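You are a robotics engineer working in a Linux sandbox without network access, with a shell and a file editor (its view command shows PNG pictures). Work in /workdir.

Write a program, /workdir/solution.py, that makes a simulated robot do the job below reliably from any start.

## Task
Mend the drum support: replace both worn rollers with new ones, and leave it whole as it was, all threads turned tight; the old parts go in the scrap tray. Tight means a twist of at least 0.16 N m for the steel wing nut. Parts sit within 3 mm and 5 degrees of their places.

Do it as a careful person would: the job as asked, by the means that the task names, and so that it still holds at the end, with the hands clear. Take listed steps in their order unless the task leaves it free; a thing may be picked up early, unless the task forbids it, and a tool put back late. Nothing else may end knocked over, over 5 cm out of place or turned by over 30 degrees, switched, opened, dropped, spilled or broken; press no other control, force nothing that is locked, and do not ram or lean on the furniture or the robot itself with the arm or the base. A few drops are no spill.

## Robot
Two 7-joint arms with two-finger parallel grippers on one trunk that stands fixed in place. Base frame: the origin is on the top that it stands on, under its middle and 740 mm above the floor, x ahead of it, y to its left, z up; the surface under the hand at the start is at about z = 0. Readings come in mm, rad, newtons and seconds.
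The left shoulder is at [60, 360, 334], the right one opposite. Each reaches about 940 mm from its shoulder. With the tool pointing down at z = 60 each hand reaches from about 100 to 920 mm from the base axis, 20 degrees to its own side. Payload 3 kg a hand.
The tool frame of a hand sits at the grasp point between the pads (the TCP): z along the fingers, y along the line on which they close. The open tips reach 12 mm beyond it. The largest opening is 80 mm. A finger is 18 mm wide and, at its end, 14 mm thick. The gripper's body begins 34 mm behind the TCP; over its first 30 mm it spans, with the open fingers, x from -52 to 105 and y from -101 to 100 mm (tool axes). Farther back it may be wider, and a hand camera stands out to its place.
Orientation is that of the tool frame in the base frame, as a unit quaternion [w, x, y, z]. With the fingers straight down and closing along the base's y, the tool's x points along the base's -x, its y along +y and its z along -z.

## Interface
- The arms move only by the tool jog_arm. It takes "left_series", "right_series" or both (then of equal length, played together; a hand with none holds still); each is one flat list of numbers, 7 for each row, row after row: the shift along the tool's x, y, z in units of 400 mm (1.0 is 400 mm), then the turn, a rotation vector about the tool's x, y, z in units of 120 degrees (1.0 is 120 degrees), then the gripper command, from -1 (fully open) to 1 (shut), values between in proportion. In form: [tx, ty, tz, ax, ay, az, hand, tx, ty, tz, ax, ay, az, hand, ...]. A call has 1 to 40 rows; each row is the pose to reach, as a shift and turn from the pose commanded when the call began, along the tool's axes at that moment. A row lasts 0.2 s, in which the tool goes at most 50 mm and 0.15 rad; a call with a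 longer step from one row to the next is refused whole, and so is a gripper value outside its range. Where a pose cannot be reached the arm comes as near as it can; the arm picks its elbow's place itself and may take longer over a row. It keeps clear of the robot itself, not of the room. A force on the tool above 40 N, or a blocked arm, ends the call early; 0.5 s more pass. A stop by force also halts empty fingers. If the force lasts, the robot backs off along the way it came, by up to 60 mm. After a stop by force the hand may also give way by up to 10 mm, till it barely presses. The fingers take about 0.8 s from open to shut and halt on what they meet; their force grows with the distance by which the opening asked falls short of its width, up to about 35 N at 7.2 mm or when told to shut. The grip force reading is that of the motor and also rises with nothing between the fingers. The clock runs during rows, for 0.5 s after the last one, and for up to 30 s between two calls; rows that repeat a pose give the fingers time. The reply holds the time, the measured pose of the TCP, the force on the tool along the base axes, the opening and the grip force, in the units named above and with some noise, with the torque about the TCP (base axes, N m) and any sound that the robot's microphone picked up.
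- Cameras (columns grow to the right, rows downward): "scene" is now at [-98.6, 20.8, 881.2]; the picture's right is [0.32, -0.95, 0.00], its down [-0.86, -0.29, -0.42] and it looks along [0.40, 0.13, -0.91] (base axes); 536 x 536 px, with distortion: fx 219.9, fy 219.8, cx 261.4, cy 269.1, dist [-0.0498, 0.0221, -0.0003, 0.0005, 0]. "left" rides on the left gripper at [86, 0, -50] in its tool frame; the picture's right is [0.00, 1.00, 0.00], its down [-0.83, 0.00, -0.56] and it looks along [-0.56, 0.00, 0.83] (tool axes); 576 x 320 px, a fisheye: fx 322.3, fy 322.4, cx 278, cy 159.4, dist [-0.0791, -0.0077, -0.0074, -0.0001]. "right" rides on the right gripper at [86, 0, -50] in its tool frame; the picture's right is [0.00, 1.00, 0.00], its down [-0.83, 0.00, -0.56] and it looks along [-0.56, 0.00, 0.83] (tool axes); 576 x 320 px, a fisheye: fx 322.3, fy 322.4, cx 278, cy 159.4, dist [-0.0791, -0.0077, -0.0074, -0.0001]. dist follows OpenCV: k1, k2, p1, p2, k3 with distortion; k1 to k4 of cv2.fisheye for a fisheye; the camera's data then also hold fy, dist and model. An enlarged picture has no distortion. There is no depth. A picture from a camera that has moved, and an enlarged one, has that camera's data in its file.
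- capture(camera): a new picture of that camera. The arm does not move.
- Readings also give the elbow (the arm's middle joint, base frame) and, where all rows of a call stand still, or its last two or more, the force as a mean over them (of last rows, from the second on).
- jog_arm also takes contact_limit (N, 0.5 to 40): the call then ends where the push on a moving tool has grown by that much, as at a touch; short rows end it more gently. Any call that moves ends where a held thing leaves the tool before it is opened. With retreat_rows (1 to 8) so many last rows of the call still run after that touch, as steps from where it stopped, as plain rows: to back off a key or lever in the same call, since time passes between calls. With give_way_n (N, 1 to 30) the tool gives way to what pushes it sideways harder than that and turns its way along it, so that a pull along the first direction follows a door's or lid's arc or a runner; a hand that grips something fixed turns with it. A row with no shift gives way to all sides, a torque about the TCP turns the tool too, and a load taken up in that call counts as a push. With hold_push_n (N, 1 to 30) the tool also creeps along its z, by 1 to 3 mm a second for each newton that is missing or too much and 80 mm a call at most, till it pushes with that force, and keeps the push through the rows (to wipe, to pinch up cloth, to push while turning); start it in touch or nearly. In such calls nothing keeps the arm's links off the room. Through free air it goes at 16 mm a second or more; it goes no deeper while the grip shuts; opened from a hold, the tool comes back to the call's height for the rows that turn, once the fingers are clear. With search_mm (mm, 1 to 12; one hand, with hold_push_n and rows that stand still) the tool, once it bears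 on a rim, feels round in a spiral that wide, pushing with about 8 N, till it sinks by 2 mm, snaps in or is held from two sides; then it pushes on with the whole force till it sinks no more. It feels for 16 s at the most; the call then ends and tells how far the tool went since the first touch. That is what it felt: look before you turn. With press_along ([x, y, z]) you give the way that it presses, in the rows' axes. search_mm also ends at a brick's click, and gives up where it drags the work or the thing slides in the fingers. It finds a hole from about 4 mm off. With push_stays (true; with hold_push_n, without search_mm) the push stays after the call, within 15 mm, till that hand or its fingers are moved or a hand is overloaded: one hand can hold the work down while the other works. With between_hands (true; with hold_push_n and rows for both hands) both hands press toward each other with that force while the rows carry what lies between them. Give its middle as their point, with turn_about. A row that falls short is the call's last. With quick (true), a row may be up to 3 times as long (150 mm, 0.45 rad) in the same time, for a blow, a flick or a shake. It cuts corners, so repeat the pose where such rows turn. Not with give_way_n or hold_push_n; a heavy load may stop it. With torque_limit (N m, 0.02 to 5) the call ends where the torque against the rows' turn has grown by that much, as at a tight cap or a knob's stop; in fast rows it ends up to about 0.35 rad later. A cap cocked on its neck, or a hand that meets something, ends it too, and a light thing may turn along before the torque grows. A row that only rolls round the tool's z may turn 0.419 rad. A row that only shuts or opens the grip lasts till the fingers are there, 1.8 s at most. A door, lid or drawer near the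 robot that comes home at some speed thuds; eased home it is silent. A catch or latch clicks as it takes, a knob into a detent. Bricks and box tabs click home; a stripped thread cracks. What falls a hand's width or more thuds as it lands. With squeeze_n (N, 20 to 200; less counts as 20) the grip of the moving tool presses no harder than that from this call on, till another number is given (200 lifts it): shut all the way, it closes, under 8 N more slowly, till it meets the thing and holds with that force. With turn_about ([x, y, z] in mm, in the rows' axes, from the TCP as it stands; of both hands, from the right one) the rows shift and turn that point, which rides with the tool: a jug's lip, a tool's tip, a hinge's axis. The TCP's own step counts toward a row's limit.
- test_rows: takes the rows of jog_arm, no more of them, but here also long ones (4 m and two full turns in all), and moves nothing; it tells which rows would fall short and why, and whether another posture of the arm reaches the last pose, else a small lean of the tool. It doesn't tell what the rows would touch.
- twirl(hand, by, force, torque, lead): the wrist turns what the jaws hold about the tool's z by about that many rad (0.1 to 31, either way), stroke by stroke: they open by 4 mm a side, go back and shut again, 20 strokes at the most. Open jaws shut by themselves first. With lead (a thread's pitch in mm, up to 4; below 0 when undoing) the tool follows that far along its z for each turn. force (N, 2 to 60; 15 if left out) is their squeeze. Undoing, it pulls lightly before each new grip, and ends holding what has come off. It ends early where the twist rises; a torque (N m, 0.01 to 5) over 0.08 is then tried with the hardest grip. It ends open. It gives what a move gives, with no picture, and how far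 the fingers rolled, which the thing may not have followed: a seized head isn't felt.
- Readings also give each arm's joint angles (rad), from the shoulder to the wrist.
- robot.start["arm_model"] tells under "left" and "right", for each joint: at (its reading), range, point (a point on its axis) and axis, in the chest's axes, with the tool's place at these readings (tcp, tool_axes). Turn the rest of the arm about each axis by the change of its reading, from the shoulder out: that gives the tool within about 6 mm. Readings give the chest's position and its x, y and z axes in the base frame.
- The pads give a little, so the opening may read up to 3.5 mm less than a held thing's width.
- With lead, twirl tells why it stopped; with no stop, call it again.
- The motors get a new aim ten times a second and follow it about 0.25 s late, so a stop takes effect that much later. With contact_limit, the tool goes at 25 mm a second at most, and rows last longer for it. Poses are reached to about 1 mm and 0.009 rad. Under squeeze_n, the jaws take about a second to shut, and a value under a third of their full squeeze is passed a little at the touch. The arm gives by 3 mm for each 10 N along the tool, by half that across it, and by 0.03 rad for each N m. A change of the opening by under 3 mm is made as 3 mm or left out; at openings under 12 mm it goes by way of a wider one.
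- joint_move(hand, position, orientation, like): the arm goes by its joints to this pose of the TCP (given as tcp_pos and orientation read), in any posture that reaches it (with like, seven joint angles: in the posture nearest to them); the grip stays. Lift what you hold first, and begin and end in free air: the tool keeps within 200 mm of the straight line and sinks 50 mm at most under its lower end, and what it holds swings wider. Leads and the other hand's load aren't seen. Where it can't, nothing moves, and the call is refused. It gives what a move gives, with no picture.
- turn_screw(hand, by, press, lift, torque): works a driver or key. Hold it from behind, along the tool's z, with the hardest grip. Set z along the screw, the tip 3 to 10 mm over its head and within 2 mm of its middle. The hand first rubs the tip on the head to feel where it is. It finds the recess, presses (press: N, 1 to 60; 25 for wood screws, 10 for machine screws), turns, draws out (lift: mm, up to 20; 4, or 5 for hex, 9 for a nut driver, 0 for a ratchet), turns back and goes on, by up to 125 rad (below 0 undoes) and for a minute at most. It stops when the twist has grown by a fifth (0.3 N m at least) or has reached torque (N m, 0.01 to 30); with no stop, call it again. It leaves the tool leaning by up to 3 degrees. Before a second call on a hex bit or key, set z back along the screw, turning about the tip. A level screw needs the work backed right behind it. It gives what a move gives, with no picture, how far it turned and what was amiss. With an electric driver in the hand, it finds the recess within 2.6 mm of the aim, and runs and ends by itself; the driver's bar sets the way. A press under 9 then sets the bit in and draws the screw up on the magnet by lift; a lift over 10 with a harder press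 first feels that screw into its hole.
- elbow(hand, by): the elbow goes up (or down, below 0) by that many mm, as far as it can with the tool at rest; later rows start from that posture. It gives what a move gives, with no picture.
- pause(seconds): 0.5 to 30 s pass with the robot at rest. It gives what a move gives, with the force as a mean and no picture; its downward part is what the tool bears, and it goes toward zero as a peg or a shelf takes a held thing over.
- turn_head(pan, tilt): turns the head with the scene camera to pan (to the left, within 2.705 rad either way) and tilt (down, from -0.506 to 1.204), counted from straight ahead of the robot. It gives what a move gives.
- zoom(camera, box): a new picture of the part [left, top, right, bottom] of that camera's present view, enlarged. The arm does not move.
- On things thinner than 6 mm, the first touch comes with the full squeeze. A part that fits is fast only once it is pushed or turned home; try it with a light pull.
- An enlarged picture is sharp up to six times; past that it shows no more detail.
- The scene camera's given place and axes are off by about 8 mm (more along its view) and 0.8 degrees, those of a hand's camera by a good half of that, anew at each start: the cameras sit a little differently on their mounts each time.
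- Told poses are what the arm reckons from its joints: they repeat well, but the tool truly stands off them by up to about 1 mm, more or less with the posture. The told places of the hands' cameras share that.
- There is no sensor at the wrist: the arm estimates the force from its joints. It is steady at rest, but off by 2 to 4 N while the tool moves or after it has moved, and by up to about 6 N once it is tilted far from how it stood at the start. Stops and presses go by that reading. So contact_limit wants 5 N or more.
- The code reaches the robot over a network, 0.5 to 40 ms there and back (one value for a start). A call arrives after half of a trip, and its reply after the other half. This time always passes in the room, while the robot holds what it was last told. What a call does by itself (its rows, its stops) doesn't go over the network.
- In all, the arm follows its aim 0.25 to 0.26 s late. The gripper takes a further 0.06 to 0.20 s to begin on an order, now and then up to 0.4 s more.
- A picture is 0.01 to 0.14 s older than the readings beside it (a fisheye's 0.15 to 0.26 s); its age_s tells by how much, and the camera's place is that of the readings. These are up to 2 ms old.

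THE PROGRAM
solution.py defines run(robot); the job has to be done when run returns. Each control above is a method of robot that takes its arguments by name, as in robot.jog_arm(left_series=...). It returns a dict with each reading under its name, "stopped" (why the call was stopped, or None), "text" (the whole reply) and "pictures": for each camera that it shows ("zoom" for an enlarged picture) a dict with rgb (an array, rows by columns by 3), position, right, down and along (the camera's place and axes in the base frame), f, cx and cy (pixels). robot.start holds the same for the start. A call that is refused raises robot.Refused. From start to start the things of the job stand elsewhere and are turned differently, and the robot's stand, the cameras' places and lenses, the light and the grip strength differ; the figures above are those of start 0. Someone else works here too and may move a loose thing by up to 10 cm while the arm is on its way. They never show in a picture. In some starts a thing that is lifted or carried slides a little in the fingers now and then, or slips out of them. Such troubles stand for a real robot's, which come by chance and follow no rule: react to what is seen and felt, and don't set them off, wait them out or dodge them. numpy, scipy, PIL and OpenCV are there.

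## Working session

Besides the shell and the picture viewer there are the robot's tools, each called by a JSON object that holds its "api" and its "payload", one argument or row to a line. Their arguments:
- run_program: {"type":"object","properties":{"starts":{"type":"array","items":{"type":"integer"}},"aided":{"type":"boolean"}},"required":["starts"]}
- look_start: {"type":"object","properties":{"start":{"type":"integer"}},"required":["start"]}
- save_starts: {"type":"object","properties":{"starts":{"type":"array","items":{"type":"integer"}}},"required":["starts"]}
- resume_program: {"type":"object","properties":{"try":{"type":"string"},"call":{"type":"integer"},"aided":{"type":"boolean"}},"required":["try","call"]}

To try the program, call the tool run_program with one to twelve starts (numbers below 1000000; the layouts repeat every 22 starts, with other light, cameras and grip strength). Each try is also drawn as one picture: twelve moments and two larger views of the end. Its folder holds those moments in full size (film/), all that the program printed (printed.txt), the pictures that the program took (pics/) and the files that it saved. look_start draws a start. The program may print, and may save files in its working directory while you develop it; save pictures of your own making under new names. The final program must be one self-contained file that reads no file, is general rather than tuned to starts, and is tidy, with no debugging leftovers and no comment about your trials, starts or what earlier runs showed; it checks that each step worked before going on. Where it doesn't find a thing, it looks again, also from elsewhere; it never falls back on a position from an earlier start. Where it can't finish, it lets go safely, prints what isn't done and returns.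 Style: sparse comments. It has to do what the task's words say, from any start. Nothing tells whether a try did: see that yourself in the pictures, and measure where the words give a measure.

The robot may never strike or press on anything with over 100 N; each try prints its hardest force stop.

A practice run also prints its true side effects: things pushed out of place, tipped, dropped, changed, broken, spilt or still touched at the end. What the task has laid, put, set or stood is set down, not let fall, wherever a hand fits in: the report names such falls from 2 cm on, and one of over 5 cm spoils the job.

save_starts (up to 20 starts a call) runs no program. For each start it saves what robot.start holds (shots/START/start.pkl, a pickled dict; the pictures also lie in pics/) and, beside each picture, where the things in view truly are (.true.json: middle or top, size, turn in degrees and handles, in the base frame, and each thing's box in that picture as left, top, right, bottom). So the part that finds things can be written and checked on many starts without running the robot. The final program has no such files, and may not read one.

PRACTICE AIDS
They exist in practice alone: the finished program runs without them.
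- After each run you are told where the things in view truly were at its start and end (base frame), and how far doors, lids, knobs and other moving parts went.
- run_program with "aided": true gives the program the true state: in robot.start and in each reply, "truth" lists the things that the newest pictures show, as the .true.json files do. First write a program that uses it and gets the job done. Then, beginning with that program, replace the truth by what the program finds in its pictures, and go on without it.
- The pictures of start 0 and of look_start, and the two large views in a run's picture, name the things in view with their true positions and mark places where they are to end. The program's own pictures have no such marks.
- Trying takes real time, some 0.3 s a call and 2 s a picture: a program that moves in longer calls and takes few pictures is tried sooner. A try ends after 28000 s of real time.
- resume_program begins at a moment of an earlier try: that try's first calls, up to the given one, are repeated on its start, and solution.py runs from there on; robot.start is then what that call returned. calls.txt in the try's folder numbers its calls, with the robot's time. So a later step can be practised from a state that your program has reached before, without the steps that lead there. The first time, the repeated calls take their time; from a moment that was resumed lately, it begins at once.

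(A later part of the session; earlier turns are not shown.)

```bash
cd /workdir; cat src/d_hands.py
```

```text
# ---------------------------------------------------------------- handling

class Hands:
    """Taking, carrying and placing the parts."""

    def __init__(self, room, eyes):
        self.room, self.eyes = room, eyes

    # ---- taking hold

    def grip_poses(self, arm, part, kind):
        """Poses for holding a standing part in the usual way, best first."""
        yaws = None if kind.round else turns_of([part.yaw + FLAT, part.yaw - FLAT] if kind is NUT else [part.yaw], PI)
        below = self.room.mounted() if part.post is not None and not kind.lean else []
        poses, ignore = stances(part.place, kind, yaws), [part, *below]
        poses = poses[self.room.jaws_clear(poses, kind.opening, ignore)]
        return self.room.rank(arm, poses, kind.opening, ignore, need=4 if part.post is None else 1.5)

    def can_take(self, arm, part, kind):
        return part.standing and len(self.grip_poses(arm, part, kind)) > 0

    @staticmethod
    def confirm_load(arm):
        kind = arm.load.kind
        if arm.stopped or abs(arm.width - kind.width) > 2.5:
            raise Setback(f"the {kind.name} is not safe in the hand: {arm.stopped or 'it has turned in the jaws'}")

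    def close_on(self, arm, part, pose, width, play):
        """Come down to the pose and shut the jaws on a part of about that width."""
        opening = arm.opening
        part.lost, part.done = True, False
        if arm.feel_down(pose[2], step=4, limit=8):
            self.room.snags[arm].append(pose)
            raise Setback(f"the hand met something on its way down to the {part.kind.name}")
        arm.grip(0)
        if abs(arm.width - width) > play or arm.width < 2.5:
            arm.grip(opening)
            raise Setback(f"the jaws missed the {part.kind.name}")
        part.lost = part.hemmed_in = False

    def grasp(self, arm, part, pose):
        kind = part.kind
        self.close_on(arm, part, pose, kind.width, 2.5)
        askew = pose[3] - part.yaw
        square = wrap(askew - FLAT, PI / 4) if kind is NUT else wrap(askew, PI) * (kind is BAR)
        part.stand(footing(pose, kind), part.yaw + square)
        arm.attach(part)

    @staticmethod
    def lift(arm, **options):
        """Raise the held part clear of everything."""
        part = arm.load
        hang = -(arm.load_points() @ arm.aim_axes[2]).min()
        clear = at_height(arm.pose, max(hover(arm.pose)[2], STUD_TOP + 14 + hang))
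        if not arm.move(clear, step=8 if part.post is not None else 15, **options):
            raise Setback(f"the {part.kind.name} does not come up: {arm.stopped}")
        part.post = None

    def take(self, arm, part, kind):
        self.room.engage(arm)
        if part.post is None:
            self.take_loose(arm, part, kind)
        elif kind is NUT:
            self.unscrew(arm, part)
        else:
            part.place = at_height(arm.support.post(part.post), part.place[2])
            pose = self.room.travel(arm, self.grip_poses(arm, part, kind), kind.opening)
            arm.move(at_height(pose, pose[2] + 24), step=12)
            self.grasp(arm, part, pose)
        self.lift(arm)
        self.confirm_load(arm)

    def take_loose(self, arm, part, kind):
        for _ in range(4):
            poses = self.grip_poses(arm, part, kind)
            try:
                pose = self.room.travel(arm, poses, kind.opening)
            except OutOfReach:
                self.room.snags[arm].extend(poses[:24:2])
                raise
            place, yaw = part.place.copy(), part.yaw
            for play in (24, 6):
                if not self.eyes.spot(arm, part, play):
                    part.lost = True
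                    self.room.snags[arm].append(pose)
                    raise Setback(f"the {kind.name} is not where it was")
                turned = 0 if kind.round else wrap(part.yaw - yaw, PI)
                if flat_distance(part.place, place) > 12 or abs(turned) > 0.2:
                    break
                aim = stances(part.place, kind, [pose[3] + turned])[0]
                arm.move(at_height(aim, arm.pose[2]), at_height(aim, part.place[2] + kind.height + 32), step=20, rest=2)
            else:
                return self.grasp(arm, part, aim)
        raise Setback(f"the {kind.name} does not keep still")

    def rough_ways(self, arm, part, ignore=()):
        """Clear ways to take a part however it lies: the pose, the opening, and a pose to draw it out to."""
        room, rows = self.room, rough_grips(part)
        rows = rows[room.jaws_clear(rows, rows[:, 5], [part, *ignore])]
        slides = at_height(np.vstack([np.zeros(5), side_steps(12, 25, 40)]), 2)
        under_rim = clearance([room.tray.solid()], part.points() + slides[:, None, :3]) < 2
        slides = slides[np.argsort(under_rim, kind="stable")]
        for row in room.rank(arm, rows, rows[:, 5], ignore, rows[:, 6])[:30]:
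            pose, opening = row[:5], row[5]
            if room.way_clear(arm, hand_points(opening, 9), [hover(pose), pose], ignore, need=1):
                body = np.vstack([hand_points(opening - 8, 12), (part.points() - pose[:3]) @ tool_axes(pose)])
                for out in pose + slides:
                    if room.way_clear(arm, body, [at_height(pose, out[2]), out, hover(out)], [part, *ignore]):
                        yield pose, opening, out
                        break

    def take_rough(self, arm, part):
        """True if this arm has taken the part."""
        for _ in range(10):
            pose, opening, out = next(self.rough_ways(arm, part), [None] * 3)
            if pose is None:
                break
            self.room.engage(arm)
            try:
                self.room.travel(arm, [pose], opening)
            except OutOfReach:
                self.room.snags[arm] += [pose, pose]
                continue
            arm.move(at_height(pose, min(arm.pose[2], max(pose[2], part.points()[:, 2].max()) + 25)), step=15)
            self.close_on(arm, part, pose, opening / 2, opening / 2 - 1)
            arm.attach(part)
            arm.move(at_height(pose, out[2]), out, step=5)
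            self.lift(arm)
            return True
        return False

    def tip_back(self, arm, bar):
        """Pinch a bar that lies on its side till it stands on edge, and tip it onto its foot. True if tried."""
        room, way = self.room, -unit(bar.axes[:, 2] * (1, 1, 0))
        if clearance(room.solids([bar]), bar.points() + 25 * way) < 2:
            return False
        pinches = [at_height(bar.place + bar.axes @ (x, 0, 2.5), 20) for x in (-55, 55)]
        poses = np.array([(*pinch, yaw, 0) for pinch in pinches for yaw in turns_of([bar.yaw], PI)])
        openings = [25, 20, 16, 12, 0, 0, 0, 0, 12, 20, 28, 36, 44, 44, 44, 44]
        pushes = [0, 0, 0, 0, 0, 0, 0, 0, 6, 13, 20, 27, 34, 37, 40, 43]
        rises = np.interp(range(16), (0, 4, 7, 13), (0, 7, 8, 12))
        sweep = np.outer(pushes, [*way, 0, 0]) + np.outer(rises, [*UP, 0, 0])
        for pose in room.rank(arm, poses, 44, [bar]):
            if room.way_clear(arm, hand_points(44, 9), [pose, pose + sweep[-1]], [bar], need=2):
                room.engage(arm)
                room.travel(arm, [pose], 44)
                arm.move(at_height(pose, 50), step=15)
                bar.place, bar.lost = bar.place + 15 * way, True
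                if not arm.feel_down(pose[2], step=4, limit=8):
                    arm.play(pose + sweep, openings)
                self.release(arm, 44)
                return True
        return False

    def drag(self, arm, part):
        """Press the shut fingertips on a part that they cannot close on, and draw it into the open. True if tried."""
        room, points = self.room, part.points()
        pulls = side_steps(45, 28, count=16)
        spaces = clearance(room.solids([part]) + room.trunk, points + pulls[:, None, :3] + 2 * UP)
        top = points[points[:, 2] > points[:, 2].max() - 2].mean(0)
        yaw, lean, aside = grid(np.arange(-5.0, 5.0, PI / 24), [0, 0.3, 0.6], [0, -4, 4]).T
        poses = np.column_stack([top + heading(yaw) * aside[:, None], yaw, lean])
        poses[:, :3] -= 12 * tool_axes(poses)[..., 2]
        poses = room.rank(arm, poses, 0, [part], -25 * lean - np.abs(aside))
        for pull in pulls[np.argsort(-spaces)][:(spaces > 10).sum()]:
            for pose in poses[:10]:
                body = np.vstack([hand_points(0, 12), (points + 2 * UP - pose[:3]) @ tool_axes(pose)])
                if room.way_clear(arm, body, [pose, pose + pull], [part]):
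                    room.engage(arm)
                    room.travel(arm, [pose], 0)
                    arm.move(at_height(pose, pose[2] + 20), step=15)
                    part.lost = True
                    if arm.feel_down(pose[2] - 12):
                        part.place = part.place + pull[:3]
                        down = (arm.aim_axes.T @ -UP).tolist()
                        arm.move(arm.pose + pull, step=3, hold_push_n=8, press_along=down)
                    self.release(arm, 0)
                    return True
        return False

    # ---- letting go

    @staticmethod
    def release(arm, opening):
        arm.load = None
        arm.grip(opening)
        arm.move(at_height(arm.pose, arm.pose[2] + 24), step=8)
        arm.move(at_height(arm.pose, max(CRUISE, arm.pose[2])))

    @staticmethod
    def lower(arm, z):
        """Lower the held part till it bears. Return how far above z that was."""
        for _ in range(4):
            before = arm.pose[2]
            if not arm.feel_down(z - 5) or arm.pose[2] < z + 2.5 or arm.pose[2] > before - 2.2:
                break
            arm.move(at_height(arm.pose, arm.pose[2] + 1.5))
        arm.stopped = None
        return arm.tcp[2] - z

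    def set_down(self, arm, pose, floor, opening):
        part = arm.load
        if not arm.move(at_height(pose, arm.pose[2]), at_height(pose, pose[2] + 36), step=20):
            raise Setback(f"the {part.kind.name} met something on its way down")
        high = self.lower(arm, pose[2])
        part.place, part.axes = arm.carried(pose)
        if part.standing and high > 10:
            self.room.ground[flat_distance(self.room.ground, part.place) < 45, 2] = 0
            raise Setback(f"something lies under the {part.kind.name}")
        part.lost = not part.standing or abs(high) > 6
        if not part.lost:
            part.stand(at_height(part.place, floor), part.yaw)
        self.release(arm, opening)

    def set_aside(self, arm, takers=()):
        """Put the held part on a bare spot, as near to upright as can be, where the takers (arm, kind) can have it."""
        room, part = self.room, arm.load
        kind, yaw = part.kind, arm.pose[3]
        part.place, part.axes = arm.carried(arm.pose)
        lean = arm.pose[4] if part.standing else righting(part, *arm.pose[3:])[0]
        opening = min(80, max(kind.opening, arm.width + 16))
        axes = tool_axes([0, 0, 0, 0, lean])
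        load, hand = arm.load_points() @ axes.T, hand_points(arm.width, 20) @ axes.T
        foot = at_height((load.min(0) + load.max(0)) / 2, min(load[:, 2].min(), hand[:, 2].min()))
        along, doubts = yaw + wrap(room.support.yaw - yaw, PI), 0
        choices = [[along], [yaw], [yaw + 0.8], [yaw - 0.8]] if kind is BAR else [np.arange(-5.0, 5.0, PI / 24)]
        for yaws in np.array(choices):
            outline = np.vstack([ring(kind.reach + 12 * (not part.standing), 10), 10 * UP])
            if kind is BAR:
                outline = ((load - foot) * (1, 1 if part.crest @ part.axes[:, 2] > 0.7 else 4, 1)) @ spin(yaws[0]).T
            for spot in room.bare_spots(outline, [arm, *(taker for taker, _ in takers)]):
                poses = np.column_stack([spot - spin(yaws) @ foot, yaws, np.full(len(yaws), lean)])
                poses = room.rank(arm, poses, opening)
                if not len(poses):
                    continue
                there = Part(kind, spot, part.yaw + poses[0, 3] - yaw)
                if not all(self.can_take(taker, there, way) for taker, way in takers):
                    continue
                try:
                    pose = room.travel(arm, poses[:1])
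                except OutOfReach:
                    continue
                patch = spot + np.vstack([outline * (1, 1, 0), grid(span(36, 6), span(36, 6), [0])])
                if doubts == 5 or self.eyes.is_bare(arm, patch):
                    return self.set_down(arm, pose, 0.0, opening)
                doubts += 1
        raise Trouble(f"there is no room on the table for the {kind.name}")

    def free(self, arm):
        """Put down safely whatever the hand holds, and take the hand out from among the things."""
        part = arm.load
        if part:
            for _ in range(2):
                if arm.load and part.post is None:
                    with suppress(Trouble):
                        self.lift(arm, contact_limit=12)  # the jaws may have shut on a post instead
                        self.set_aside(arm)
            if arm.load:
                self.lower(arm, 15)
                part.place, part.axes = arm.carried(arm.pose)
                self.release(arm, min(80, max(part.kind.opening, arm.width + 12)))
            part.lost = True
        self.room.rise(arm)

    # ---- putting parts on the posts

    def thread(self, arm, place, seat, yaw):
        """Lower the held part over the post at place till its foot is at seat."""
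        part = arm.load
        for _ in range(3):
            self.eyes.held(arm)
            lean = np.clip(righting(part, *arm.pose[3:])[0], arm.pose[4] - 0.3, arm.pose[4] + 0.3)
            pose = np.array([0, 0, 0, yaw, lean])
            pose[:3] = place - arm.carried(pose)[0]
            goal, top = pose[2] + seat, pose[2] + STUD_TOP + 5
            arm.move(at_height(pose, max(arm.pose[2], top)), at_height(pose, top), step=8)
            for feels in range(4):
                self.confirm_load(arm)
                high = self.lower(arm, goal)
                self.confirm_load(arm)
                if abs(high) < (3.5 if part.kind is NUT else 5.5):
                    return
                if feels < 3:
                    arm.play([arm.pose] * 3, 0, hold_push_n=7, search_mm=5, press_along=(arm.aim_axes.T @ -UP).tolist())
                    arm.move(np.array([*arm.pose[:2], arm.pose[2] + 1, *pose[3:]]))
            arm.move(at_height(arm.pose, top + 12), step=8, rest=2)
            arm.trim()
        raise Setback(f"the {part.kind.name} does not go on")

    def put_on(self, arm, part, post):
        room, kind = self.room, part.kind
        place = arm.support.post(post)
        there = Part(kind, place + UP * kind.seat, arm.support.yaw, post)
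        poses = self.grip_poses(arm, there, kind)
        if kind is BAR:
            flipped = np.cos(part.yaw + poses[:, 3] - arm.pose[3] - there.yaw) < 0
            poses = poses[np.argsort(flipped, kind="stable")]
        pose = room.travel(arm, poses)
        self.thread(arm, place, kind.seat, pose[3])
        part.stand(there.place, there.yaw)
        part.post, part.done = post, True
        self.release(arm, kind.opening)

    # ---- the wing nuts

    def roll_range(self, arm, place):
        """The widest run of yaws through which the hand can turn over a post."""
        poses = stances(at_height(place, NUT.seat), NUT, np.arange(-5.2, 5.2, 0.05))
        room, gap = self.room.check(arm, poses, hand_points(60, 25), self.room.solids(self.room.mounted()))
        good = np.concatenate([[0], (room > 0.1) & (gap > 5), [0]])
        runs = np.flatnonzero(np.diff(good)).reshape(-1, 2)
        if not len(runs):
            return np.zeros(2)
        first, end = runs[np.diff(runs).argmax()]
        return poses[[first, end - 1], 3]

    def over_nut(self, arm, place, grip_yaw, opening=None):
        """Go over a post at that yaw or its opposite. Return the pose, and where a half turn through it begins."""
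        low, high = self.roll_range(arm, place)
        starts = np.arange(low, high - PI, 0.02)
        into = (grip_yaw - starts) % PI
        margin = np.minimum(starts - low, high - PI - starts)
        scores = np.minimum(margin, 0.4) + np.minimum(into, 1.7) - 3 * np.maximum(into - 2.9, 0)
        order = np.argsort(-scores)
        pose = self.room.travel(arm, stances(place, NUT, (starts + into)[order]), opening)
        return pose, starts[order][np.abs((starts + into)[order] - pose[3]) < 0.01][0]

    def turn_nut(self, arm, yaw, **options):
        """Roll the hand to yaw, following the thread. True if nothing stopped it."""
        nut, before = arm.load, arm.pose[3]
        free = arm.move(arm.pose + (yaw - before) * np.array([0, 0, THREAD_PITCH / (2 * PI), 1, 0]), **options)
        turned = arm.pose[3] - before
        nut.stand(nut.place + UP * turned * THREAD_PITCH / (2 * PI), nut.yaw + turned)
        return free

    def swing_back(self, arm, yaw):
        """Let go of the nut, roll to yaw and grip it again."""
        pose = stances(arm.load.place, NUT, [yaw])[0]
        rows = np.vstack([arm.pose, between(arm.pose, pose, 5, 0.4)])
        half = len(rows) // 2 + 1
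        openings = [56] * (len(rows) - half + 1) + [0]
        if not (arm.play(rows[:half], 56) and arm.play([*rows[half:], pose, pose], openings)):
            raise Setback("the hand was stopped at a wing nut")
        self.confirm_load(arm)
        arm.attach(arm.load)

    def unscrew(self, arm, nut):
        nut.place = at_height(arm.support.post(nut.post), nut.place[2])
        pose, start = self.over_nut(arm, nut.place, nut.yaw + FLAT, 56)
        arm.move(at_height(pose, pose[2] + 24), step=12)
        self.grasp(arm, nut, pose)
        for stroke in range(20):
            if nut.place[2] > NUT.seat + 7:
                pose, z = arm.pose, arm.tcp[2]
                arm.move(at_height(pose, pose[2] + 4), rest=2)
                if arm.tcp[2] - z > 2.2:
                    return
                arm.move(pose)
            if stroke:
                self.swing_back(arm, start)
            self.turn_nut(arm, start + PI, turn=0.39 if stroke else 0.2, torque_limit=1.2)
        raise Setback("a wing nut does not come off")

    def screw_on(self, arm, nut, post):
        place = arm.support.post(post)
        grip = arm.support.yaw + arm.pose[3] - nut.yaw
        pose, start = self.over_nut(arm, place + UP * NUT.seat, grip)
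        self.thread(arm, place, NUT.seat + 9, pose[3])
        nut.stand(place + UP * (NUT.seat + 9), arm.support.yaw)
        nut.post, stalls = post, 0
        while nut.place[2] > NUT.seat - 3 and stalls < 3:
            left = nut.place[2] - NUT.seat
            if self.turn_nut(arm, start, turn=0.39 if left > 1.6 else 0.06, torque_limit=0.8):
                self.confirm_load(arm)
                self.swing_back(arm, start + PI)
            elif nut.place[2] < NUT.seat + 1:
                nut.done = True
                return self.release(arm, 56)
            else:
                stalls += 1
        raise Setback("a wing nut does not come tight")

    # ---- the scrap tray

    def tray_poses(self, arm, kind):
        """Poses for standing a roller, held in that way, in a free end of the tray."""
        tray = self.room.tray
        inside = [part for part in self.room.resting() if tray.holds(part.centre)]
        offsets = [-38, -34, -30, 30, 34, 38] if inside else [-35, 35]
        spots = tray.centre + grid(offsets, [0], [Tray.FLOOR]) @ spin(tray.yaw).T
        space = clearance([tray.solid()] + [part.solid() for part in inside], spots[:, None] + WORN.shape.points)
        poses = [stances(spot, kind, np.arange(-5.0, 5.0, PI / 36)) for spot in spots]
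        space = np.repeat(space, len(poses[0]))
        roomy = space > 2
        return self.room.rank(arm, np.vstack(poses)[roomy], WORN.width + 8, bonus=3 * np.minimum(space[roomy], 8))

    def into_tray(self, arm, kind):
        room, part = self.room, arm.load
        for _ in range(4):
            tray = room.tray
            pose = room.travel(arm, self.tray_poses(arm, kind))
            if not self.eyes.spot_tray(self.eyes.cameras.capture(arm)):
                self.set_aside(arm, [(arm, kind)])
                return self.eyes.visit_tray()
            if flat_distance(room.tray.centre, tray.centre) < 2 and abs(wrap(room.tray.yaw - tray.yaw, PI)) < 0.03:
                self.eyes.held(arm)
                pose[:3] += footing(pose, kind) - arm.carried(pose)[0]
                self.set_down(arm, pose, Tray.FLOOR, WORN.width + 8)
                part.done = not part.lost
                return
        raise Setback("the scrap tray does not keep still")
```

```bash
cd /workdir; cat src/e_job.py; cat dev/trace.py; cat dev/ed.py; cat dev/rep.py
```

```text
# ---------------------------------------------------------------- the job

Step = namedtuple("Step", "text action")


class Job:
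    def __init__(self, robot):
        self.room = Room([Arm(robot, "left"), Arm(robot, "right")])
        self.eyes = Eyes(robot, self.room)
        self.hands = Hands(self.room, self.eyes)
        self.worker, self.checked = None, False
        self.worn, self.fittings = [], []

    def prepare(self):
        room, eyes = self.room, self.eyes
        eyes.survey()
        far, near = sorted(room.arms, key=lambda arm: -flat_distance(room.support.centre, arm.chain.shoulder))
        eyes.first_look(far)
        eyes.gauge(far)
        eyes.align(far.support)
        yaws = eyes.gauge(near)
        support = room.support = near.support
        nuts = [Part(NUT, support.post(i) + UP * NUT.seat, yaws[i], i) for i in (0, 1)]
        bar = Part(BAR, support.centre + UP * BAR.seat, support.yaw, 0.5)
        sleeves = [Part(SLEEVE, support.post(i) + UP * SLEEVE.seat, 0.0, i) for i in (0, 1)]
        self.worn = [Part(WORN, support.post(i) + UP * WORN.seat, 0.0, i) for i in (0, 1)]
        new = [Part(NEW, place) for place in eyes.rollers]
        room.parts = [*nuts, bar, *sleeves, *self.worn, *new]
        self.fittings = [*zip(new, (0, 1)), *zip(sleeves, (0, 1)), (bar, 0.5), *zip(nuts, (0, 1))]
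        eyes.visit_tray()
        self.worker = max(room.arms, key=lambda arm: self.fitness(arm, new))

    def fitness(self, arm, new):
        """How much of the job this arm can do alone."""
        hands, posts = self.hands, [self.room.support.post(i) for i in (0, 1)]
        turns = min(np.ptp(hands.roll_range(arm, post)) for post in posts) > 1.25 * PI
        fetches = sum(hands.can_take(arm, part, NEW) for part in new)
        scraps = len(hands.tray_poses(arm, upright(WORN))) > 0
        return 100 * turns + fetches + 2 * scraps - flat_distance(np.array(posts), arm.chain.shoulder).max() / 300

    def taker(self, part):
        """The arm that is to put the part in its place, and the way in which it holds it."""
        if part.kind is not WORN:
            return self.worker, part.kind
        arms = self.worker, self.room.other(self.worker)
        ways = [(arm, WORN._replace(lean=lean)) for lean in (0.0, 0.42) for arm in arms]
        return next((way for way in ways if len(self.hands.tray_poses(*way))), ways[0])

    # ---- steps

    def remove(self, part):
        taker = self.taker(part)
        self.hands.take(self.worker, part, part.kind)
        self.hands.set_aside(self.worker, [taker])

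    def shift(self, part, depth=0):
        """Move a loose part to where its taker can have it, turning it toward upright."""
        hands, taker = self.hands, self.taker(part)
        arms = taker[0], self.room.other(taker[0])
        for arm in arms:
            for kind in (upright(part.kind), part.kind):
                if hands.can_take(arm, part, kind):
                    hands.take(arm, part, kind)
                    return hands.set_aside(arm, [taker])
        on_side = part.kind is BAR and part.axes[2, 2] < 0.3 and part.points()[:, 2].max() < 33
        if on_side and any(hands.tip_back(arm, part) for arm in arms):
            return self.eyes.inspect(part, part.centre, 16)
        for arm in arms:
            if hands.take_rough(arm, part):
                hands.set_aside(arm, [taker])
                part.lost = True
                return self.eyes.inspect(part, part.centre, 16)
        if part.kind is WORN and self.room.tray.holds(part.centre):
            part.done = True
        elif not self.make_room(part, depth):
            if part.kind in (WORN, NEW) or not any(hands.drag(arm, part) for arm in arms):
                raise Trouble(f"no hand can get at the {part.kind.name}")

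    def make_room(self, part, depth):
        """Move away what keeps the hands from a part. False if that would not help."""
        room = self.room
        near = [other for other in room.resting([part]) if other.solid()(part.points()).min() < 70]
        mounted = sorted(room.mounted(), key=lambda other: -other.place[2])
        groups = [[other] for other in near if other.post is None and depth < 2]
        if set(near) & set(mounted):
            groups.append(near + mounted)
        for group in groups:
            if any(next(self.hands.rough_ways(arm, part, group), None) for arm in room.arms):
                part.hemmed_in = True
                if len(group) > 1:
                    self.remove(mounted[0])
                else:
                    self.shift(group[0], depth + 1)
                return True
        return False

    def scrap(self, part):
        arm, kind = self.taker(part)
        if not self.hands.can_take(arm, part, kind):
            return self.shift(part)
        self.hands.take(arm, part, kind)
        self.hands.into_tray(arm, kind)

    def fit(self, part, post):
        hands, arm, kind = self.hands, self.worker, part.kind
        if not hands.can_take(arm, part, kind):
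            arm, there = self.room.other(arm), Part(kind, self.room.support.post(post) + UP * kind.seat, 0.0, post)
            if not (kind is NEW and hands.can_take(arm, part, kind) and hands.can_take(arm, there, kind)):
                return self.shift(part)
        hands.take(arm, part, kind)
        if kind is NUT:
            hands.screw_on(arm, part, post)
        else:
            hands.put_on(arm, part, post)

    def check(self):
        """Look over the finished work."""
        room, eyes = self.room, self.eyes
        if not (eyes.whole(self.worker) or eyes.whole(room.other(self.worker))):
            raise Trouble("the support does not look as it should")
        for part in self.worn:
            arm = eyes.visit_tray()
            if part.standing and not eyes.spot(arm, part, 12):
                eyes.find(part)
            part.done = room.tray.holds(part.centre)
        self.checked = all(part.done for part in self.worn)

    def steps(self):
        """What is still to do, in its order."""
        room = self.room
        for part in room.parts:
            if part.lost:
                yield Step(f"find the {part.kind.name}", partial(self.eyes.find, part))
            elif part.post is None and not part.done and (part.place[2] > 1 or part.hemmed_in or not part.standing):
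                yield Step(f"stand the {part.kind.name} on the table", partial(self.shift, part))
        lowest = min([part.place[2] for part in room.mounted() if not part.done], default=np.inf)
        for part in sorted(room.mounted(), key=lambda part: -part.place[2]):
            if not part.done or part.place[2] > lowest + 3:
                yield Step(f"take off the {part.kind.name}", partial(self.remove, part))
        for part in self.worn:
            if not part.done:
                yield Step("put the worn roller in the scrap tray", partial(self.scrap, part))
        for part, post in self.fittings:
            if not part.done:
                yield Step(f"fit the {part.kind.name}", partial(self.fit, part, post))
        if not self.checked:
            yield Step("check the work", self.check)

    def work(self):
        self.prepare()
        setbacks = 0
        for _ in range(70):
            step = next(self.steps(), None)
            if step is None:
                return
            print("Next:", step.text)
            try:
                step.action()
            except Setback as setback:
                print("Setback:", setback)
                setbacks += 1
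                if setbacks == 14:
                    break
                for arm in self.room.arms * 2:
                    with suppress(Setback):
                        self.hands.free(arm)
        raise Trouble("too much has gone wrong")

    def withdraw(self):
        for action in (self.hands.free, self.room.park):
            for arm in self.room.arms:
                try:
                    action(arm)
                except Trouble as trouble:
                    print("While withdrawing:", trouble)


def run(robot):
    job = Job(robot)
    try:
        job.work()
        print("The drum support is mended.")
    except (Trouble, robot.Refused) as trouble:
        print(f"Stopped: {trouble}.")
        print("Not done:", "; ".join(step.text for step in job.steps()) if job.fittings else "the whole job")
    if job.room.support:
        job.withdraw()


# ================================================================ practice tracing
import json, pickle, time as _time
LOG, _STATE = [], {}
NAMES = {"wing nut": "steel wing nut", "tie bar": "tie bar", "sleeve": "spacer sleeve", "worn roller": "worn roller", "new roller": "new roller"}
_log = open('trace.txt', 'w')
def say(*a):
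    print(*a, file=_log, flush=True)
def R(x, n=1):
    return np.round(np.asarray(x, float), n).tolist()

class Spy:
    def __init__(self, robot):
        self._r, self.start, self.Refused, self.n, self.truth, self.pics = robot, robot.start, robot.Refused, 0, {}, 0
    def __getattr__(self, name):
        f = getattr(self._r, name)
        def call(**k):
            self.n += 1
            try:
                r = f(**k)
            except self.Refused as e:
                say('  REFUSED', self.n, name, e); raise
            if r.get('truth'): self.truth = r['truth']
            elif r.get('pictures'): self.truth = []
            if r.get('stopped') and not ("on the row's line" in r['stopped'] or 'torque grew' in r['stopped']): say('  stop', self.n, r['stopped'][:150])
            if name == 'test_rows' and 'fall short' in r['text']: say('  test', self.n, r['text'][:160])
            for line in r.get('text', '').split('\n'):
                if any(w in line for w in ('sound', 'heard', 'thud', 'crack', 'click')): say('  SOUND', self.n, line[:120])
            if 'torque_limit' in k and r.get('stopped'): say('  torque', r['left_wrist_torque'][2], r['right_wrist_torque'][2], r['stopped'][:18])
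            return r
        return call

def truth_of(kind, near):
    T = [t for t in (SPY.truth or []) if t['name'] == NAMES[kind.name] and 'centre' in t]
    return min(T, key=lambda t: np.linalg.norm(np.array(t['centre']) - near), default=None)

def versus(part):
    t = truth_of(part.kind, part.centre)
    own = f"{R(part.centre)} tilt {math.degrees(math.acos(min(1, part.axes[2, 2]))):.0f}"
    return own + (f" err {R(part.centre - t['centre'])} true tilt {t['tilt']}" if t else '')

def wrap_method(cls, name, after):
    f = cls.__dict__[name]; static = isinstance(f, staticmethod); f = f.__func__ if static else f
    def g(*a, **k):
        r = f(*a, **k); after(r, *a, **k); return r
    setattr(cls, name, staticmethod(g) if static else g)

def wrap_function(name, after):
    f = globals()[name]
    def g(*a, **k):
        r = f(*a, **k); after(r, *a, **k); return r
    globals()[name] = g

def _view(r, self, picture, arm):
    if 'SPY' in globals() and hasattr(self, 'first'):
        LOG.append(dict(n=SPY.n, arm=arm and arm.name, tcp=arm and arm.tcp.tolist(), axes=arm and arm.axes.tolist(), width=arm and arm.width, error=self.errors.get(arm, np.zeros(6)).tolist(), truth=SPY.truth))
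        json.dump(LOG, open('log.json', 'w'))
wrap_method(Cameras, 'view', _view)
wrap_function('locate', lambda r, views, sw, *a: say('  locate', sw[0][0], round(r[0], 2), R(r[1][:2], 0), round(math.degrees(r[2]))))
wrap_function('calibrate', lambda r, *a: say('  calibrate', SPY.n, R(r[0].centre), R(r[1][:3]), R(np.degrees(r[1][3:]), 2), round(r[2], 2)))
wrap_function('match', lambda r, *a, **k: _STATE.update(score=round(r[0][0], 2)))
wrap_function('tinted', lambda r, *a, **k: _STATE.update(tint=round(float(r), 2)))
wrap_function('fit_edges', lambda r, *a, **k: _STATE.update(edges=round(r[1], 2)))
wrap_method(Eyes, 'gauge', lambda r, s, arm: say('  nut yaws', R(np.degrees(wrap(np.array(r) - arm.support.yaw, PI)))))
wrap_method(Eyes, 'spot_tray', lambda r, s, *a: say('  tray', SPY.n, r, _STATE.get('score'), R(s.room.tray.centre[:2]), round(math.degrees(s.room.tray.yaw), 1)))
wrap_method(Eyes, 'spot', lambda r, s, arm, part, play: say('  spot', SPY.n, r, _STATE['score'], _STATE['tint'], versus(part)))
wrap_method(Eyes, 'held', lambda r, s, arm: say('  held', SPY.n, _STATE['score'], R((arm.load.place - arm.aim) @ spin(arm.pose[3]) + UP * arm.load.kind.grip), versus(arm.load)))
wrap_method(Eyes, 'is_bare', lambda r, *a: r or say('  NOT BARE', SPY.n))
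wrap_method(Eyes, 'whole', lambda r, *a: say('  whole', SPY.n, r, _STATE['edges'], _STATE['tint']))
wrap_method(Eyes, 'examine', lambda r, s, views, part, c, play, pitch: say('  examine', SPY.n, len(views), R(c, 0), 'credit', round(r[0], 2), R(r[2] + r[1] @ part.kind.shape.middle, 0), 'tilt', round(math.degrees(math.acos(min(1, r[1][2, 2]))))))
wrap_method(Eyes, 'inspect', lambda r, s, part, *a: say('  inspect', SPY.n, r, versus(part), 'post', part.post))
wrap_method(Hands, 'lower', lambda r, arm, z: say('  lower', SPY.n, round(r, 1)))
wrap_method(Hands, 'close_on', lambda r, s, arm, part, pose, *a: say('  closed', SPY.n, arm.name, R(pose, 2), arm.width))
wrap_method(Hands, 'screw_on', lambda r, s, arm, nut, post: say('  tight at', SPY.n, round(nut.place[2], 2)))
_print, _run = print, run
def print(*a, **k):
    if 'file' in k: return _print(*a, **k)
    say(SPY.n, *a)
    if a[0] != 'Next:': _print(SPY.n, *a)
def run(robot):
    global SPY
    SPY = Spy(robot)
    return (globals().get('experiment') or _run)(SPY)

def swing(arm):
    _, _, pivots, _ = (v[0] for v in arm.chain.forward(arm.joints[None]))
    q, ok = arm.chain.joints_for(arm.pose[None]); model = arm.chain.forward(q)[2][0]
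    return np.linalg.norm(pivots[3] - model[3]), pivots[3]
def _swing(r, arm, reply):
    if 'SPY' not in globals() or not hasattr(arm, 'pose') or not hasattr(arm, 'opening'): return
    keep = arm.pose, arm.aim, arm.aim_axes; arm.resync(); d, e = swing(arm); pose = arm.pose; arm.pose, arm.aim, arm.aim_axes = keep
    last = _STATE.get(('swing', arm.name), 0); _STATE['swing', arm.name] = d
    if abs(d - last) > 60: say('  swing', SPY.n, arm.name, round(last), '->', round(d), 'elbow', R(e, 0), 'pose', R(pose, 1), 'j', R(arm.joints, 1))
wrap_method(Arm, 'read', _swing)
def sub(f,a,b,n=1):
    f={'A':'src/a_core.py','B':'src/b_arms.py','P':'src/b_plan.py','V':'src/c_view.py','C':'src/c_tint.py','E':'src/c_eyes.py','H':'src/d_hands.py','J':'src/e_job.py','T':'dev/trace.py'}.get(f,f)
    s=open(f).read(); assert s.count(a)==n,(f,a,s.count(a)); open(f,'w').write(s.replace(a,b))
def cut(f,a,z,b):
    f={'A':'src/a_core.py','B':'src/b_arms.py','P':'src/b_plan.py','V':'src/c_view.py','C':'src/c_tint.py','E':'src/c_eyes.py','H':'src/d_hands.py','J':'src/e_job.py','T':'dev/trace.py'}.get(f,f)
    s=open(f).read(); i=s.index(a); j=s.index(z,i+1) if z else len(s); open(f,'w').write(s[:i]+b+s[j:])
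import sys,json,re,glob,os,numpy as np
def report(run,verbose=False):
    T=open(run+'/trace.txt').read().split('\n'); out=[]; lows={}
    def low(k,v): lows[k]=min(lows.get(k,9),v)
    for t in T:
        w=t.split()
        if not w: continue
        if w[0]=='spot' and w[2]=='True': low('spot',float(w[3]))
        elif w[0]=='held': low('held',float(w[2]))
        elif w[0]=='tray' and w[2]=='True': low('tray',float(w[3]))
        elif w[0]=='whole' and w[2]=='True': low('whole',float(w[3]))
        elif w[0]=='calibrate': low('cal',float(w[-1]))
        elif w[0]=='lower':
            if abs(float(w[2]))>2.0: out.append(t)
        elif w[0]=='tight':
            if not 80.4<float(w[-1])<81.3: out.append(t)
        elif w[0] in('locate','closed','nut','torque') or 'Next:' in t and not re.search('find|stand',t) or 'it sank' in t or 'is mended' in t: pass
        elif w[0]=='examine' and not verbose: pass
        else: out.append(t)
    moved=[]
    if os.path.exists(run+'/log.json'):
        first={}
        for l in json.load(open(run+'/log.json')):
            for t in l['truth'] or []:
                if t['name'] in('scrap tray','drum support leaflet','idler pulley') and 'centre' in t:
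                    c=np.array(t['centre']); f=first.setdefault(t['name'],c)
                    if np.linalg.norm(c-f)>2.5: moved.append((l['n'],t['name'],(c-f).tolist())); first[t['name']]=c
    print('==',run,lows,'MOVED '+str(moved) if moved else '')
    for t in out: print('   ',t.strip()[:170])
if __name__=='__main__':
    for p in sys.argv[1:]:
        if p!='-v':
            for run in sorted(glob.glob(f'runs/{p}*'),key=lambda r:(r[:8],int(r.split('start')[1]))): report(run,'-v' in sys.argv)
```

```bash
cd /workdir; cat src/c_eyes.py
```

```text
# ---------------------------------------------------------------- looking

class Cameras:
    """Takes pictures with an arm's camera, or with the head's for None, and corrects them for how it sits."""

    def __init__(self, robot, arms):
        self.robot, self.errors, self.tables = robot, {}, {}
        self.first = {arm: self.view(robot.start["pictures"][self.name(arm)], arm) for arm in (None, *arms)}

    @staticmethod
    def name(arm):
        return arm.name if arm else "scene"

    def view(self, picture, arm):
        view = View(picture, arm.tcp, arm.axes, arm.width) if arm else View(picture)
        colour = table_colour(view.rgb, 0.02 if view.model else 0.25)
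        if colour is None:
            colour = self.tables.get(arm, self.tables.get(None, np.zeros(3)))
        view.arm, view.table, self.tables[arm] = arm, colour, colour
        return view.corrected(self.errors.get(arm, np.zeros(6)))

    def capture(self, arm):
        return self.view(self.robot.capture(camera=self.name(arm))["pictures"][self.name(arm)], arm)

    def enlarge(self, arm, middle, half):
        width, height = self.first[arm].rgb.shape[1::-1]
        u, v = int(np.clip(middle[0], half, width - 1 - half)), int(np.clip(middle[1], 40, height - 41))
        tall = min(half, v, height - 1 - v)
        reply = self.robot.zoom(camera=self.name(arm), box=[u - half, v - tall, u + half, v + tall])
        return self.view(reply["pictures"]["zoom"], arm)

    def zoom(self, arm, point, radius):
        """An enlarged picture of what lies within radius of the point."""
        first = self.first[arm]
        point = first.tcp + first.tool @ arm.axes.T @ (point - arm.tcp)
        lens = first.corrected(self.errors.get(arm, np.zeros(6)))
        return self.enlarge(arm, lens.project(point), int(np.clip(radius * lens.scale(point), 48, 159)))


class Eyes:
    """Moves the cameras about and keeps the room's picture of the things up to date."""

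    def __init__(self, robot, room):
        self.room, self.cameras = room, Cameras(robot, room.arms)
        self.head_views, self.hand_views, self.rollers = [], [], []

    # ---- points of view

    def overview(self):
        """Pictures from the head of all of the table that the arms reach."""
        room = self.room
        for arm in room.arms:
            room.park(arm)
        views = [self.cameras.capture(None)]
        reached = (room.off_shoulders(room.ground) < 850) & (room.ground[:, 3] > 20)
        pixels = views[0].project(room.ground[reached, :3] * (1, 1, 0))
        low, size = pixels.min(0) - 8, np.ptp(pixels, axis=0) + 16
        tiles = np.ceil(size / 200)
        half = int((size / tiles).max() / 2) + 8
        for tile in grid(*map(np.arange, tiles)):
            views.append(self.cameras.enlarge(None, low + (tile + 0.5) * size / tiles, half))
        return views

    def look_round(self, arm, point, height, count, radius=None, earlier=(), leeway=60):
        """Pictures of the point from several sides: wide ones, or enlarged to the radius."""
        room = self.room
        room.engage(arm)
        poses, off = outlooks(point, height, 0 if radius else 45, leeway)
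        lenses = poses[:, :3] + tool_axes(poses) @ (86, 0, -50)
        probes = np.broadcast_to(point + ring(9, 5, 4), (len(poses), 4, 3))
        clear = unblocked(union(*room.solids()), probes, lenses[:, None], np.arange(14, 110, 4.0)).mean(1)
        views, yaws = [], list(earlier)
        for _ in range(count):
            apart = np.min([np.full(len(poses), 2.2)] + [np.abs(wrap(poses[:, 3] - yaw)) for yaw in yaws], 0)
            try:
                room.travel(arm, room.rank(arm, poses, 80, bonus=25 * apart + 35 * clear - 0.25 * off), opening=80)
            except OutOfReach:
                break
            yaws.append(arm.pose[3])
            views.append(self.cameras.zoom(arm, point, radius) if radius else self.cameras.capture(arm))
        return views

    def look_with_either(self, point, height, count, radius=None):
        """As look_round, with the arm that is handier for it."""
        def bother(arm):
            return abs(flat_distance(point, arm.chain.shoulder) - 480) + 150 * arm.parked
        for leeway in (60, 120):
            for arm in sorted(self.room.arms, key=bother):
                views = self.look_round(arm, point, height, count, radius, leeway=leeway)
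                if views:
                    return views
        return []

    def lookouts(self, start):
        """Points spread over the table, the nearest to start first."""
        ground = self.room.ground
        points = ground[(self.room.off_shoulders(ground) < 720) & (ground[:, 3] > 110), :3] * (1, 1, 0)
        while len(points):
            point = points[flat_distance(points, start).argmin()]
            points = points[flat_distance(points, point) > 240]
            yield point

    # ---- the things at the start

    def chart(self):
        """Find the things in the pictures so far, and name those that are missing."""
        room = self.room
        head_views = [view.corrected(self.cameras.errors.get(None, np.zeros(6))) for view in self.head_views]
        views, missing = head_views + self.hand_views, []
        room.ground = table_top(head_views)
        coarse = room.ground[:, :3] * (1, 1, 0)
        fine = (coarse[:, None] + grid([0, 8], [0, 8], [0])).reshape(-1, 3)
        yaws = np.arange(60) * PI / 30
        score, place, yaw = locate(views, SUPPORT_SWATCHES, fine, yaws)
        room.support = Support(place, yaw)
        if score < 0.72:
            missing.append("drum support")
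        score, place, yaw = locate(views, TRAY_SWATCHES, fine, yaws[:30])
        room.tray = Tray(place, yaw) if score > 0.8 else None
        if not room.tray:
            missing.append("scrap tray")
        covered = (room.ground[:, 2] < 1) & (room.ground[:, 3] > 30)
        score, place, yaw = locate(views, LEAFLET_SWATCHES, coarse[covered], yaws[30:])
        room.leaflet = Leaflet(place - 5 * heading(yaw + PI / 2), yaw) if score > 0.7 else None
        fine = fine[clearance(room.solids() + room.trunk, fine[:, None] + UP * 15) > 18]
        self.rollers = []
        for _ in range(2):
            score, place, _ = locate(views[1:] or views, ROLLER_SWATCHES, fine, [0])
            if score > 0.66:
                self.rollers.append(place)
                fine = fine[flat_distance(fine, place) > 50]
        return missing + ["new roller"] * (2 - len(self.rollers))

    def survey(self):
        room = self.room
        self.head_views = [self.cameras.first[None]]
        self.chart()
        self.head_views = self.overview()
        missing = self.chart()
        for point in self.lookouts(room.support.centre):
            if not missing:
                break
            self.hand_views += self.look_with_either(point, 330, 2)
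            missing = self.chart()
        if missing:
            raise Trouble("not to be found: " + ", ".join(missing))

    def align(self, support):
        """Turn the head's pictures so that they agree with where a hand has seen the support."""
        eye = self.head_views[0].position
        seen, true = (unit(each.centre + 60 * UP - eye) for each in (self.room.support, support))
        self.cameras.errors[None] = self.cameras.errors.get(None, np.zeros(6)) + np.r_[0, 0, 0, np.cross(seen, true)]
        before = self.room.tray, self.rollers
        if self.chart():
            self.room.tray, self.rollers = before
        self.room.support = support

    def first_look(self, arm):
        support = self.room.support
        for _ in range(3):
            views = self.look_round(arm, support.centre + 60 * UP, 300, 1, earlier=[arm.pose[3]] * (not arm.parked))
            if views:
                places = support.centre + grid(span(64, 8), span(64, 8), [0])
                score, place, yaw = locate(views, SUPPORT_SWATCHES, places, support.yaw + span(0.1, 0.05))
                if score > 0.7:
                    return self.align(Support(place, yaw))

    def gauge(self, arm):
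        """Look at both ends of the whole support, to learn where it and the hand's camera truly are.

        Returns the yaws of the wing nuts.
        """
        sights, yaws = [], {0: [], 1: []}
        for _ in range(2):
            for post, height in ((0, 185), (0, CRUISE), (1, CRUISE), (1, 185)):
                for view in self.look_round(arm, self.room.support.post(post) + 70 * UP, height, 1, 60, yaws[post]):
                    sights.append((view, post))
                    yaws[post].append(arm.pose[3])
            if all(yaws.values()):
                support, error, score = calibrate(sights, self.room.support)
                if score > 0.45:
                    break
        else:
            raise Trouble(f"the {arm.name} hand's camera does not make out the support")
        arm.support, self.cameras.errors[arm] = support, error
        nuts = []
        for post in (0, 1):
            views = [view.corrected(error) for view, seen in sights if seen == post]
            centre = support.post(post) + UP * NUT.seat + NUT.shape.middle
            _, axes, _ = match(views, NUT.shape, spin(np.arange(24) * PI / 24), centre, np.zeros((1, 3)),
                               [0.5, 0.5, 0.5, 0.003, 0.003, 0.2])[0]
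            nuts.append(math.atan2(axes[1, 0], axes[0, 0]))
        return nuts

    # ---- checks before and after a step

    def spot_tray(self, view):
        """Find the tray again, also where it has been moved."""
        room = self.room
        loads = [placed(arm.load.kind.shape.solid, *arm.carried(arm.pose)) for arm in room.arms if arm.load]

        def fit(place, yaw):
            shifts = grid(span(20, 1.5), span(20, 1.5), [0])
            return match([view], Tray.SHAPE, spin(yaw + span(0.08, 0.02)), place + Tray.SHAPE.middle, shifts,
                         [4, 4, 0.3, 0.003, 0.003, 0.05], loads, pitch=1.5, tries=5, finest=1.5)[0]
        found = fit(room.tray.centre, room.tray.yaw)
        if found[0] < 0.5:
            places = room.tray.centre + grid(span(136, 8), span(136, 8), [0])
            score, place, yaw = locate([view], TRAY_SWATCHES, places, np.arange(30) * PI / 30)
            found = max(found, fit(place, yaw), key=lambda result: result[0])
            if found[0] < 0.38:
                if score > 0.6:
                    room.move_tray(Tray(place, yaw))
                return False
        room.move_tray(Tray(found[2], math.atan2(found[1][1, 0], found[1][0, 0])))
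        return True

    def visit_tray(self):
        """Take a close look at the tray. Returns the arm that hovers over it."""
        for height in (190, 260, 340):
            for view in self.look_with_either(self.room.tray.centre, height, 1):
                if self.spot_tray(view):
                    return view.arm
        raise Trouble("the scrap tray is not to be seen")

    def is_bare(self, arm, points):
        """Whether nothing lies on the table at the points, as far as the hand's camera sees them."""
        view = self.cameras.capture(arm)
        solids = self.room.solids() + [placed(arm.load.kind.shape.solid, *arm.carried(arm.pose))]
        seen = view.shows(points, [lambda points, solid=solid: solid(points) - 4 for solid in solids])
        return (sample(tint(view, "table"), view.project(points))[seen] < 0.3).sum() < 3 + 0.1 * seen.sum()

    def spot(self, arm, part, play):
        """Find a standing part again within play of its place."""
        kind, solids = part.kind, self.room.solids([part])
        view = self.cameras.zoom(arm, part.centre, kind.reach + play + 8)
        yaws = [0] if kind.round else span(0.12, 0.02) if kind is BAR else span(PI / 2, 0.12)
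        shifts = grid(span(play, 1.5), span(play, 1.5), [0])
        score, axes, place = match([view], kind.shape, spin(part.yaw + np.array(yaws)), part.centre, shifts,
                                   [4, 4, 0.2, 0.003, 0.003, 0.1], solids)[0]
        if self.credit([view], kind, score, axes, place, solids) < 1:
            return False
        part.stand(at_height(place, part.place[2]), part.yaw + wrap(math.atan2(axes[1, 0], axes[0, 0]) - part.yaw, PI))
        return True

    def held(self, arm):
        """See how a standing part sits in the jaws, in case it has slid."""
        kind, frame = arm.load.kind, spin(arm.pose[3])
        place, axes = arm.carried(arm.pose)
        centre = place + axes @ kind.shape.middle
        view = self.cameras.zoom(arm, centre, min(kind.reach + 14, 60))
        turns = rotation(np.outer(span(0.3, 0.1), frame[:, 1])) @ axes
        shifts = grid(span(10, 1), span(2, 1), span(10, 1)) @ frame.T
        score, seen_axes, seen = match([view], kind.shape, turns, centre, shifts, [3, 1.5, 3, 0.01, 0.1, 0.03],
                                       pitch=0.6, frame=frame, finest=0.6, tries=4)[0]
        if score < 0.3:
            raise Setback(f"the {kind.name} does not sit in the jaws as it should")
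        shift = frame @ ((seen - place) @ frame * (1, 0, 1))
        # One picture tells little along its line of sight, or along the bar.
        unsure = frame[:, 0] if kind is BAR else unit(centre - view.position)
        shift -= unsure * np.clip(0.7 * (shift @ unsure), -1.5, 1.5)
        pitch = Rotation.from_matrix(seen_axes @ axes.T).as_rotvec() @ frame[:, 1]
        arm.load.place, arm.load.axes = place + shift, rotation(frame[:, 1] * pitch * (abs(pitch) > 0.025)) @ axes
        arm.attach(arm.load)

    def whole(self, arm):
        """Whether both ends of the support look as they should, with black rollers."""
        support, stack = arm.support, stack_shape()
        for post in (0, 1):
            views = self.look_round(arm, support.post(post) + 70 * UP, CRUISE, 1, 60)
            axes = spin(support.yaw + PI * (1 - post))
            _, score = fit_edges(lambda shift: [(view, stack, axes, support.post(post) + shift) for view in views],
                                 [1, 1, 1], (2, 1.5, 1.2))
            others = self.room.solids([part for part in self.room.mounted() if part.kind is NEW])
            if score < 0.35 or tinted(views, NEW, axes, support.post(post) + UP * NEW.seat, others) < 0.4:
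                return False
        return True

    # ---- finding a part that has gone astray

    @staticmethod
    def credit(views, kind, score, axes, place, solids):
        """How believable a match is by its edges, its tint and its footing; 1 is enough."""
        points = place + kind.shape.points @ axes.T
        gap = min(points[:, 2].min(), clearance([*solids], points))
        share = tinted(views, kind, axes, place, solids) / (0.15 if kind is NUT else 0.4)
        return (score - 0.02 * max(abs(gap) - 4, 0)) * min(share, 1) / (0.35 if kind is NUT else 0.4)

    def others(self, part):
        """The points of known things that might pass for the part."""
        room = self.room
        things = [other for other in room.resting([part]) if other.kind is part.kind] + [room.leaflet]
        return [thing.points() for thing in things if thing]

    def examine(self, views, part, centre, play, pitch):
        """The likeliest way in which the part lies within play of centre: credit, axes and place."""
        kind, solids = part.kind, self.room.solids([part])
        if kind is BAR:
            centre, yaw, slope = lie_of_bar(views, centre, self.others(part))
            angles = grid(yaw + span(0.03, 0.03), span(0.05, 0.05) - slope, np.arange(20) * PI / 10)
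            turns = Rotation.from_euler("ZYX", angles).as_matrix()
            shifts = grid(span(16, 4), span(9, 3), span(12, 3)) @ spin(yaw).T
        else:
            turns = any_turns(kind)
            shifts = grid(span(play, 2 * pitch), span(play, 2 * pitch), span(min(play, 12), 2 * pitch))
        results = match(views, kind.shape, turns, centre, shifts, [5, 5, 5, 0.3, 0.3, 0.3], solids,
                        pitch=pitch, tries=6, finest=min(pitch, 1.5))
        credited = [(self.credit(views, kind, *result, solids), *result[1:]) for result in results]
        return max(credited, key=lambda result: result[0])

    def guesses(self, views, part):
        """Where the views may show the part, likeliest first."""
        room, kind = self.room, part.kind
        solids = room.solids([part]) + room.trunk
        ground = room.ground[room.ground[:, 3] > 25, :3] * (1, 1, 0)
        places = (ground[:, None] + grid([0, 5.3, 10.7], [0, 5.3, 10.7], [20 if kind.lean else 10])).reshape(-1, 3)
        places = places[clearance(solids, places[:, None]) > 4]
        above = grid(span(140, 5), span(65, 5) + 17, np.arange(28, 115, 7))
        above = room.support.centre + above @ spin(room.support.yaw).T
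        gap = clearance(solids, above[:, None] - UP * places[0, 2] * np.array([0, 1])[:, None])
        on_post = np.min([flat_distance(above, room.support.post(i)) for i in (0, 1)], 0) < 4
        places = np.vstack([places, above[on_post | (np.abs(gap) < 5)]])
        if views[0].arm:
            places = places[flat_distance(places, np.mean([view.tcp for view in views], 0)) < 300]
        results = []
        for vote, place in suspects(views, kind, places, self.others(part), solids)[:2 if kind is BAR else 7]:
            if all(np.linalg.norm(place - centre) > kind.reach for credit, centre in results if credit > 0.9):
                showing = [view for view in views if kind is BAR or view.shows(place[None], solids, start=14)[0]]
                if showing:
                    credit, axes, found = self.examine(showing, part, place, *((28, 2.0) if kind.lean else (15, 1.5)))
                    results.append((credit * vote / 0.8, found + axes @ kind.shape.middle if credit > 0.6 else place))
        return [centre for credit, centre in sorted(results, key=lambda result: -result[0])]

    def inspect(self, part, centre, play):
        """Look closely for the part near centre, and take its pose if it is there."""
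        room, kind = self.room, part.kind
        radius = None if kind is BAR else kind.reach + play + 8
        views = self.look_with_either(centre, max(CRUISE, centre[2] + 55) + 30 * (kind is BAR), 3, radius)
        if not views:
            return False
        credit, axes, place = self.examine(views, part, centre, play, 1.5 if kind.reach > 25 else 1.0)
        if credit < 1:
            return False
        part.lay(place, axes)
        part.lost, part.post = False, None
        if part.standing:
            floors = [z for z in (0, PLATE_TOP, Tray.FLOOR * room.tray.holds(part.place)) if abs(part.place[2] - z) < 3]
            part.stand(at_height(part.place, floors[-1] if floors else part.place[2]), part.yaw)
            raised = PLATE_TOP + 5 < part.place[2] < STUD_TOP - 3
            for post in [0.5] if kind is BAR else [0, 1]:
                if raised and flat_distance(part.place, room.support.post(post)) < 4:
                    part.post = post
        return True

    def searches(self, start):
        yield self.look_with_either(start, 200, 3)
        yield self.overview()[1:]
        for point in self.lookouts(start):
            yield self.look_with_either(point, 200, 3)

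    def find(self, part):
        """Search round the place where the part was last known, and then all over the table."""
        part.lost, tried = True, []
        for views in self.searches(at_height(part.place, 20)):
            guesses = self.guesses(views, part) if views else []
            fresh = [centre for centre in guesses if sum(np.linalg.norm(centre - old) < 12 for old in tried) < 2]
            for centre in fresh[:3]:
                tried.append(centre)
                if self.inspect(part, centre, 12):
                    return
        raise Trouble(f"the {part.kind.name} is not to be found")
```

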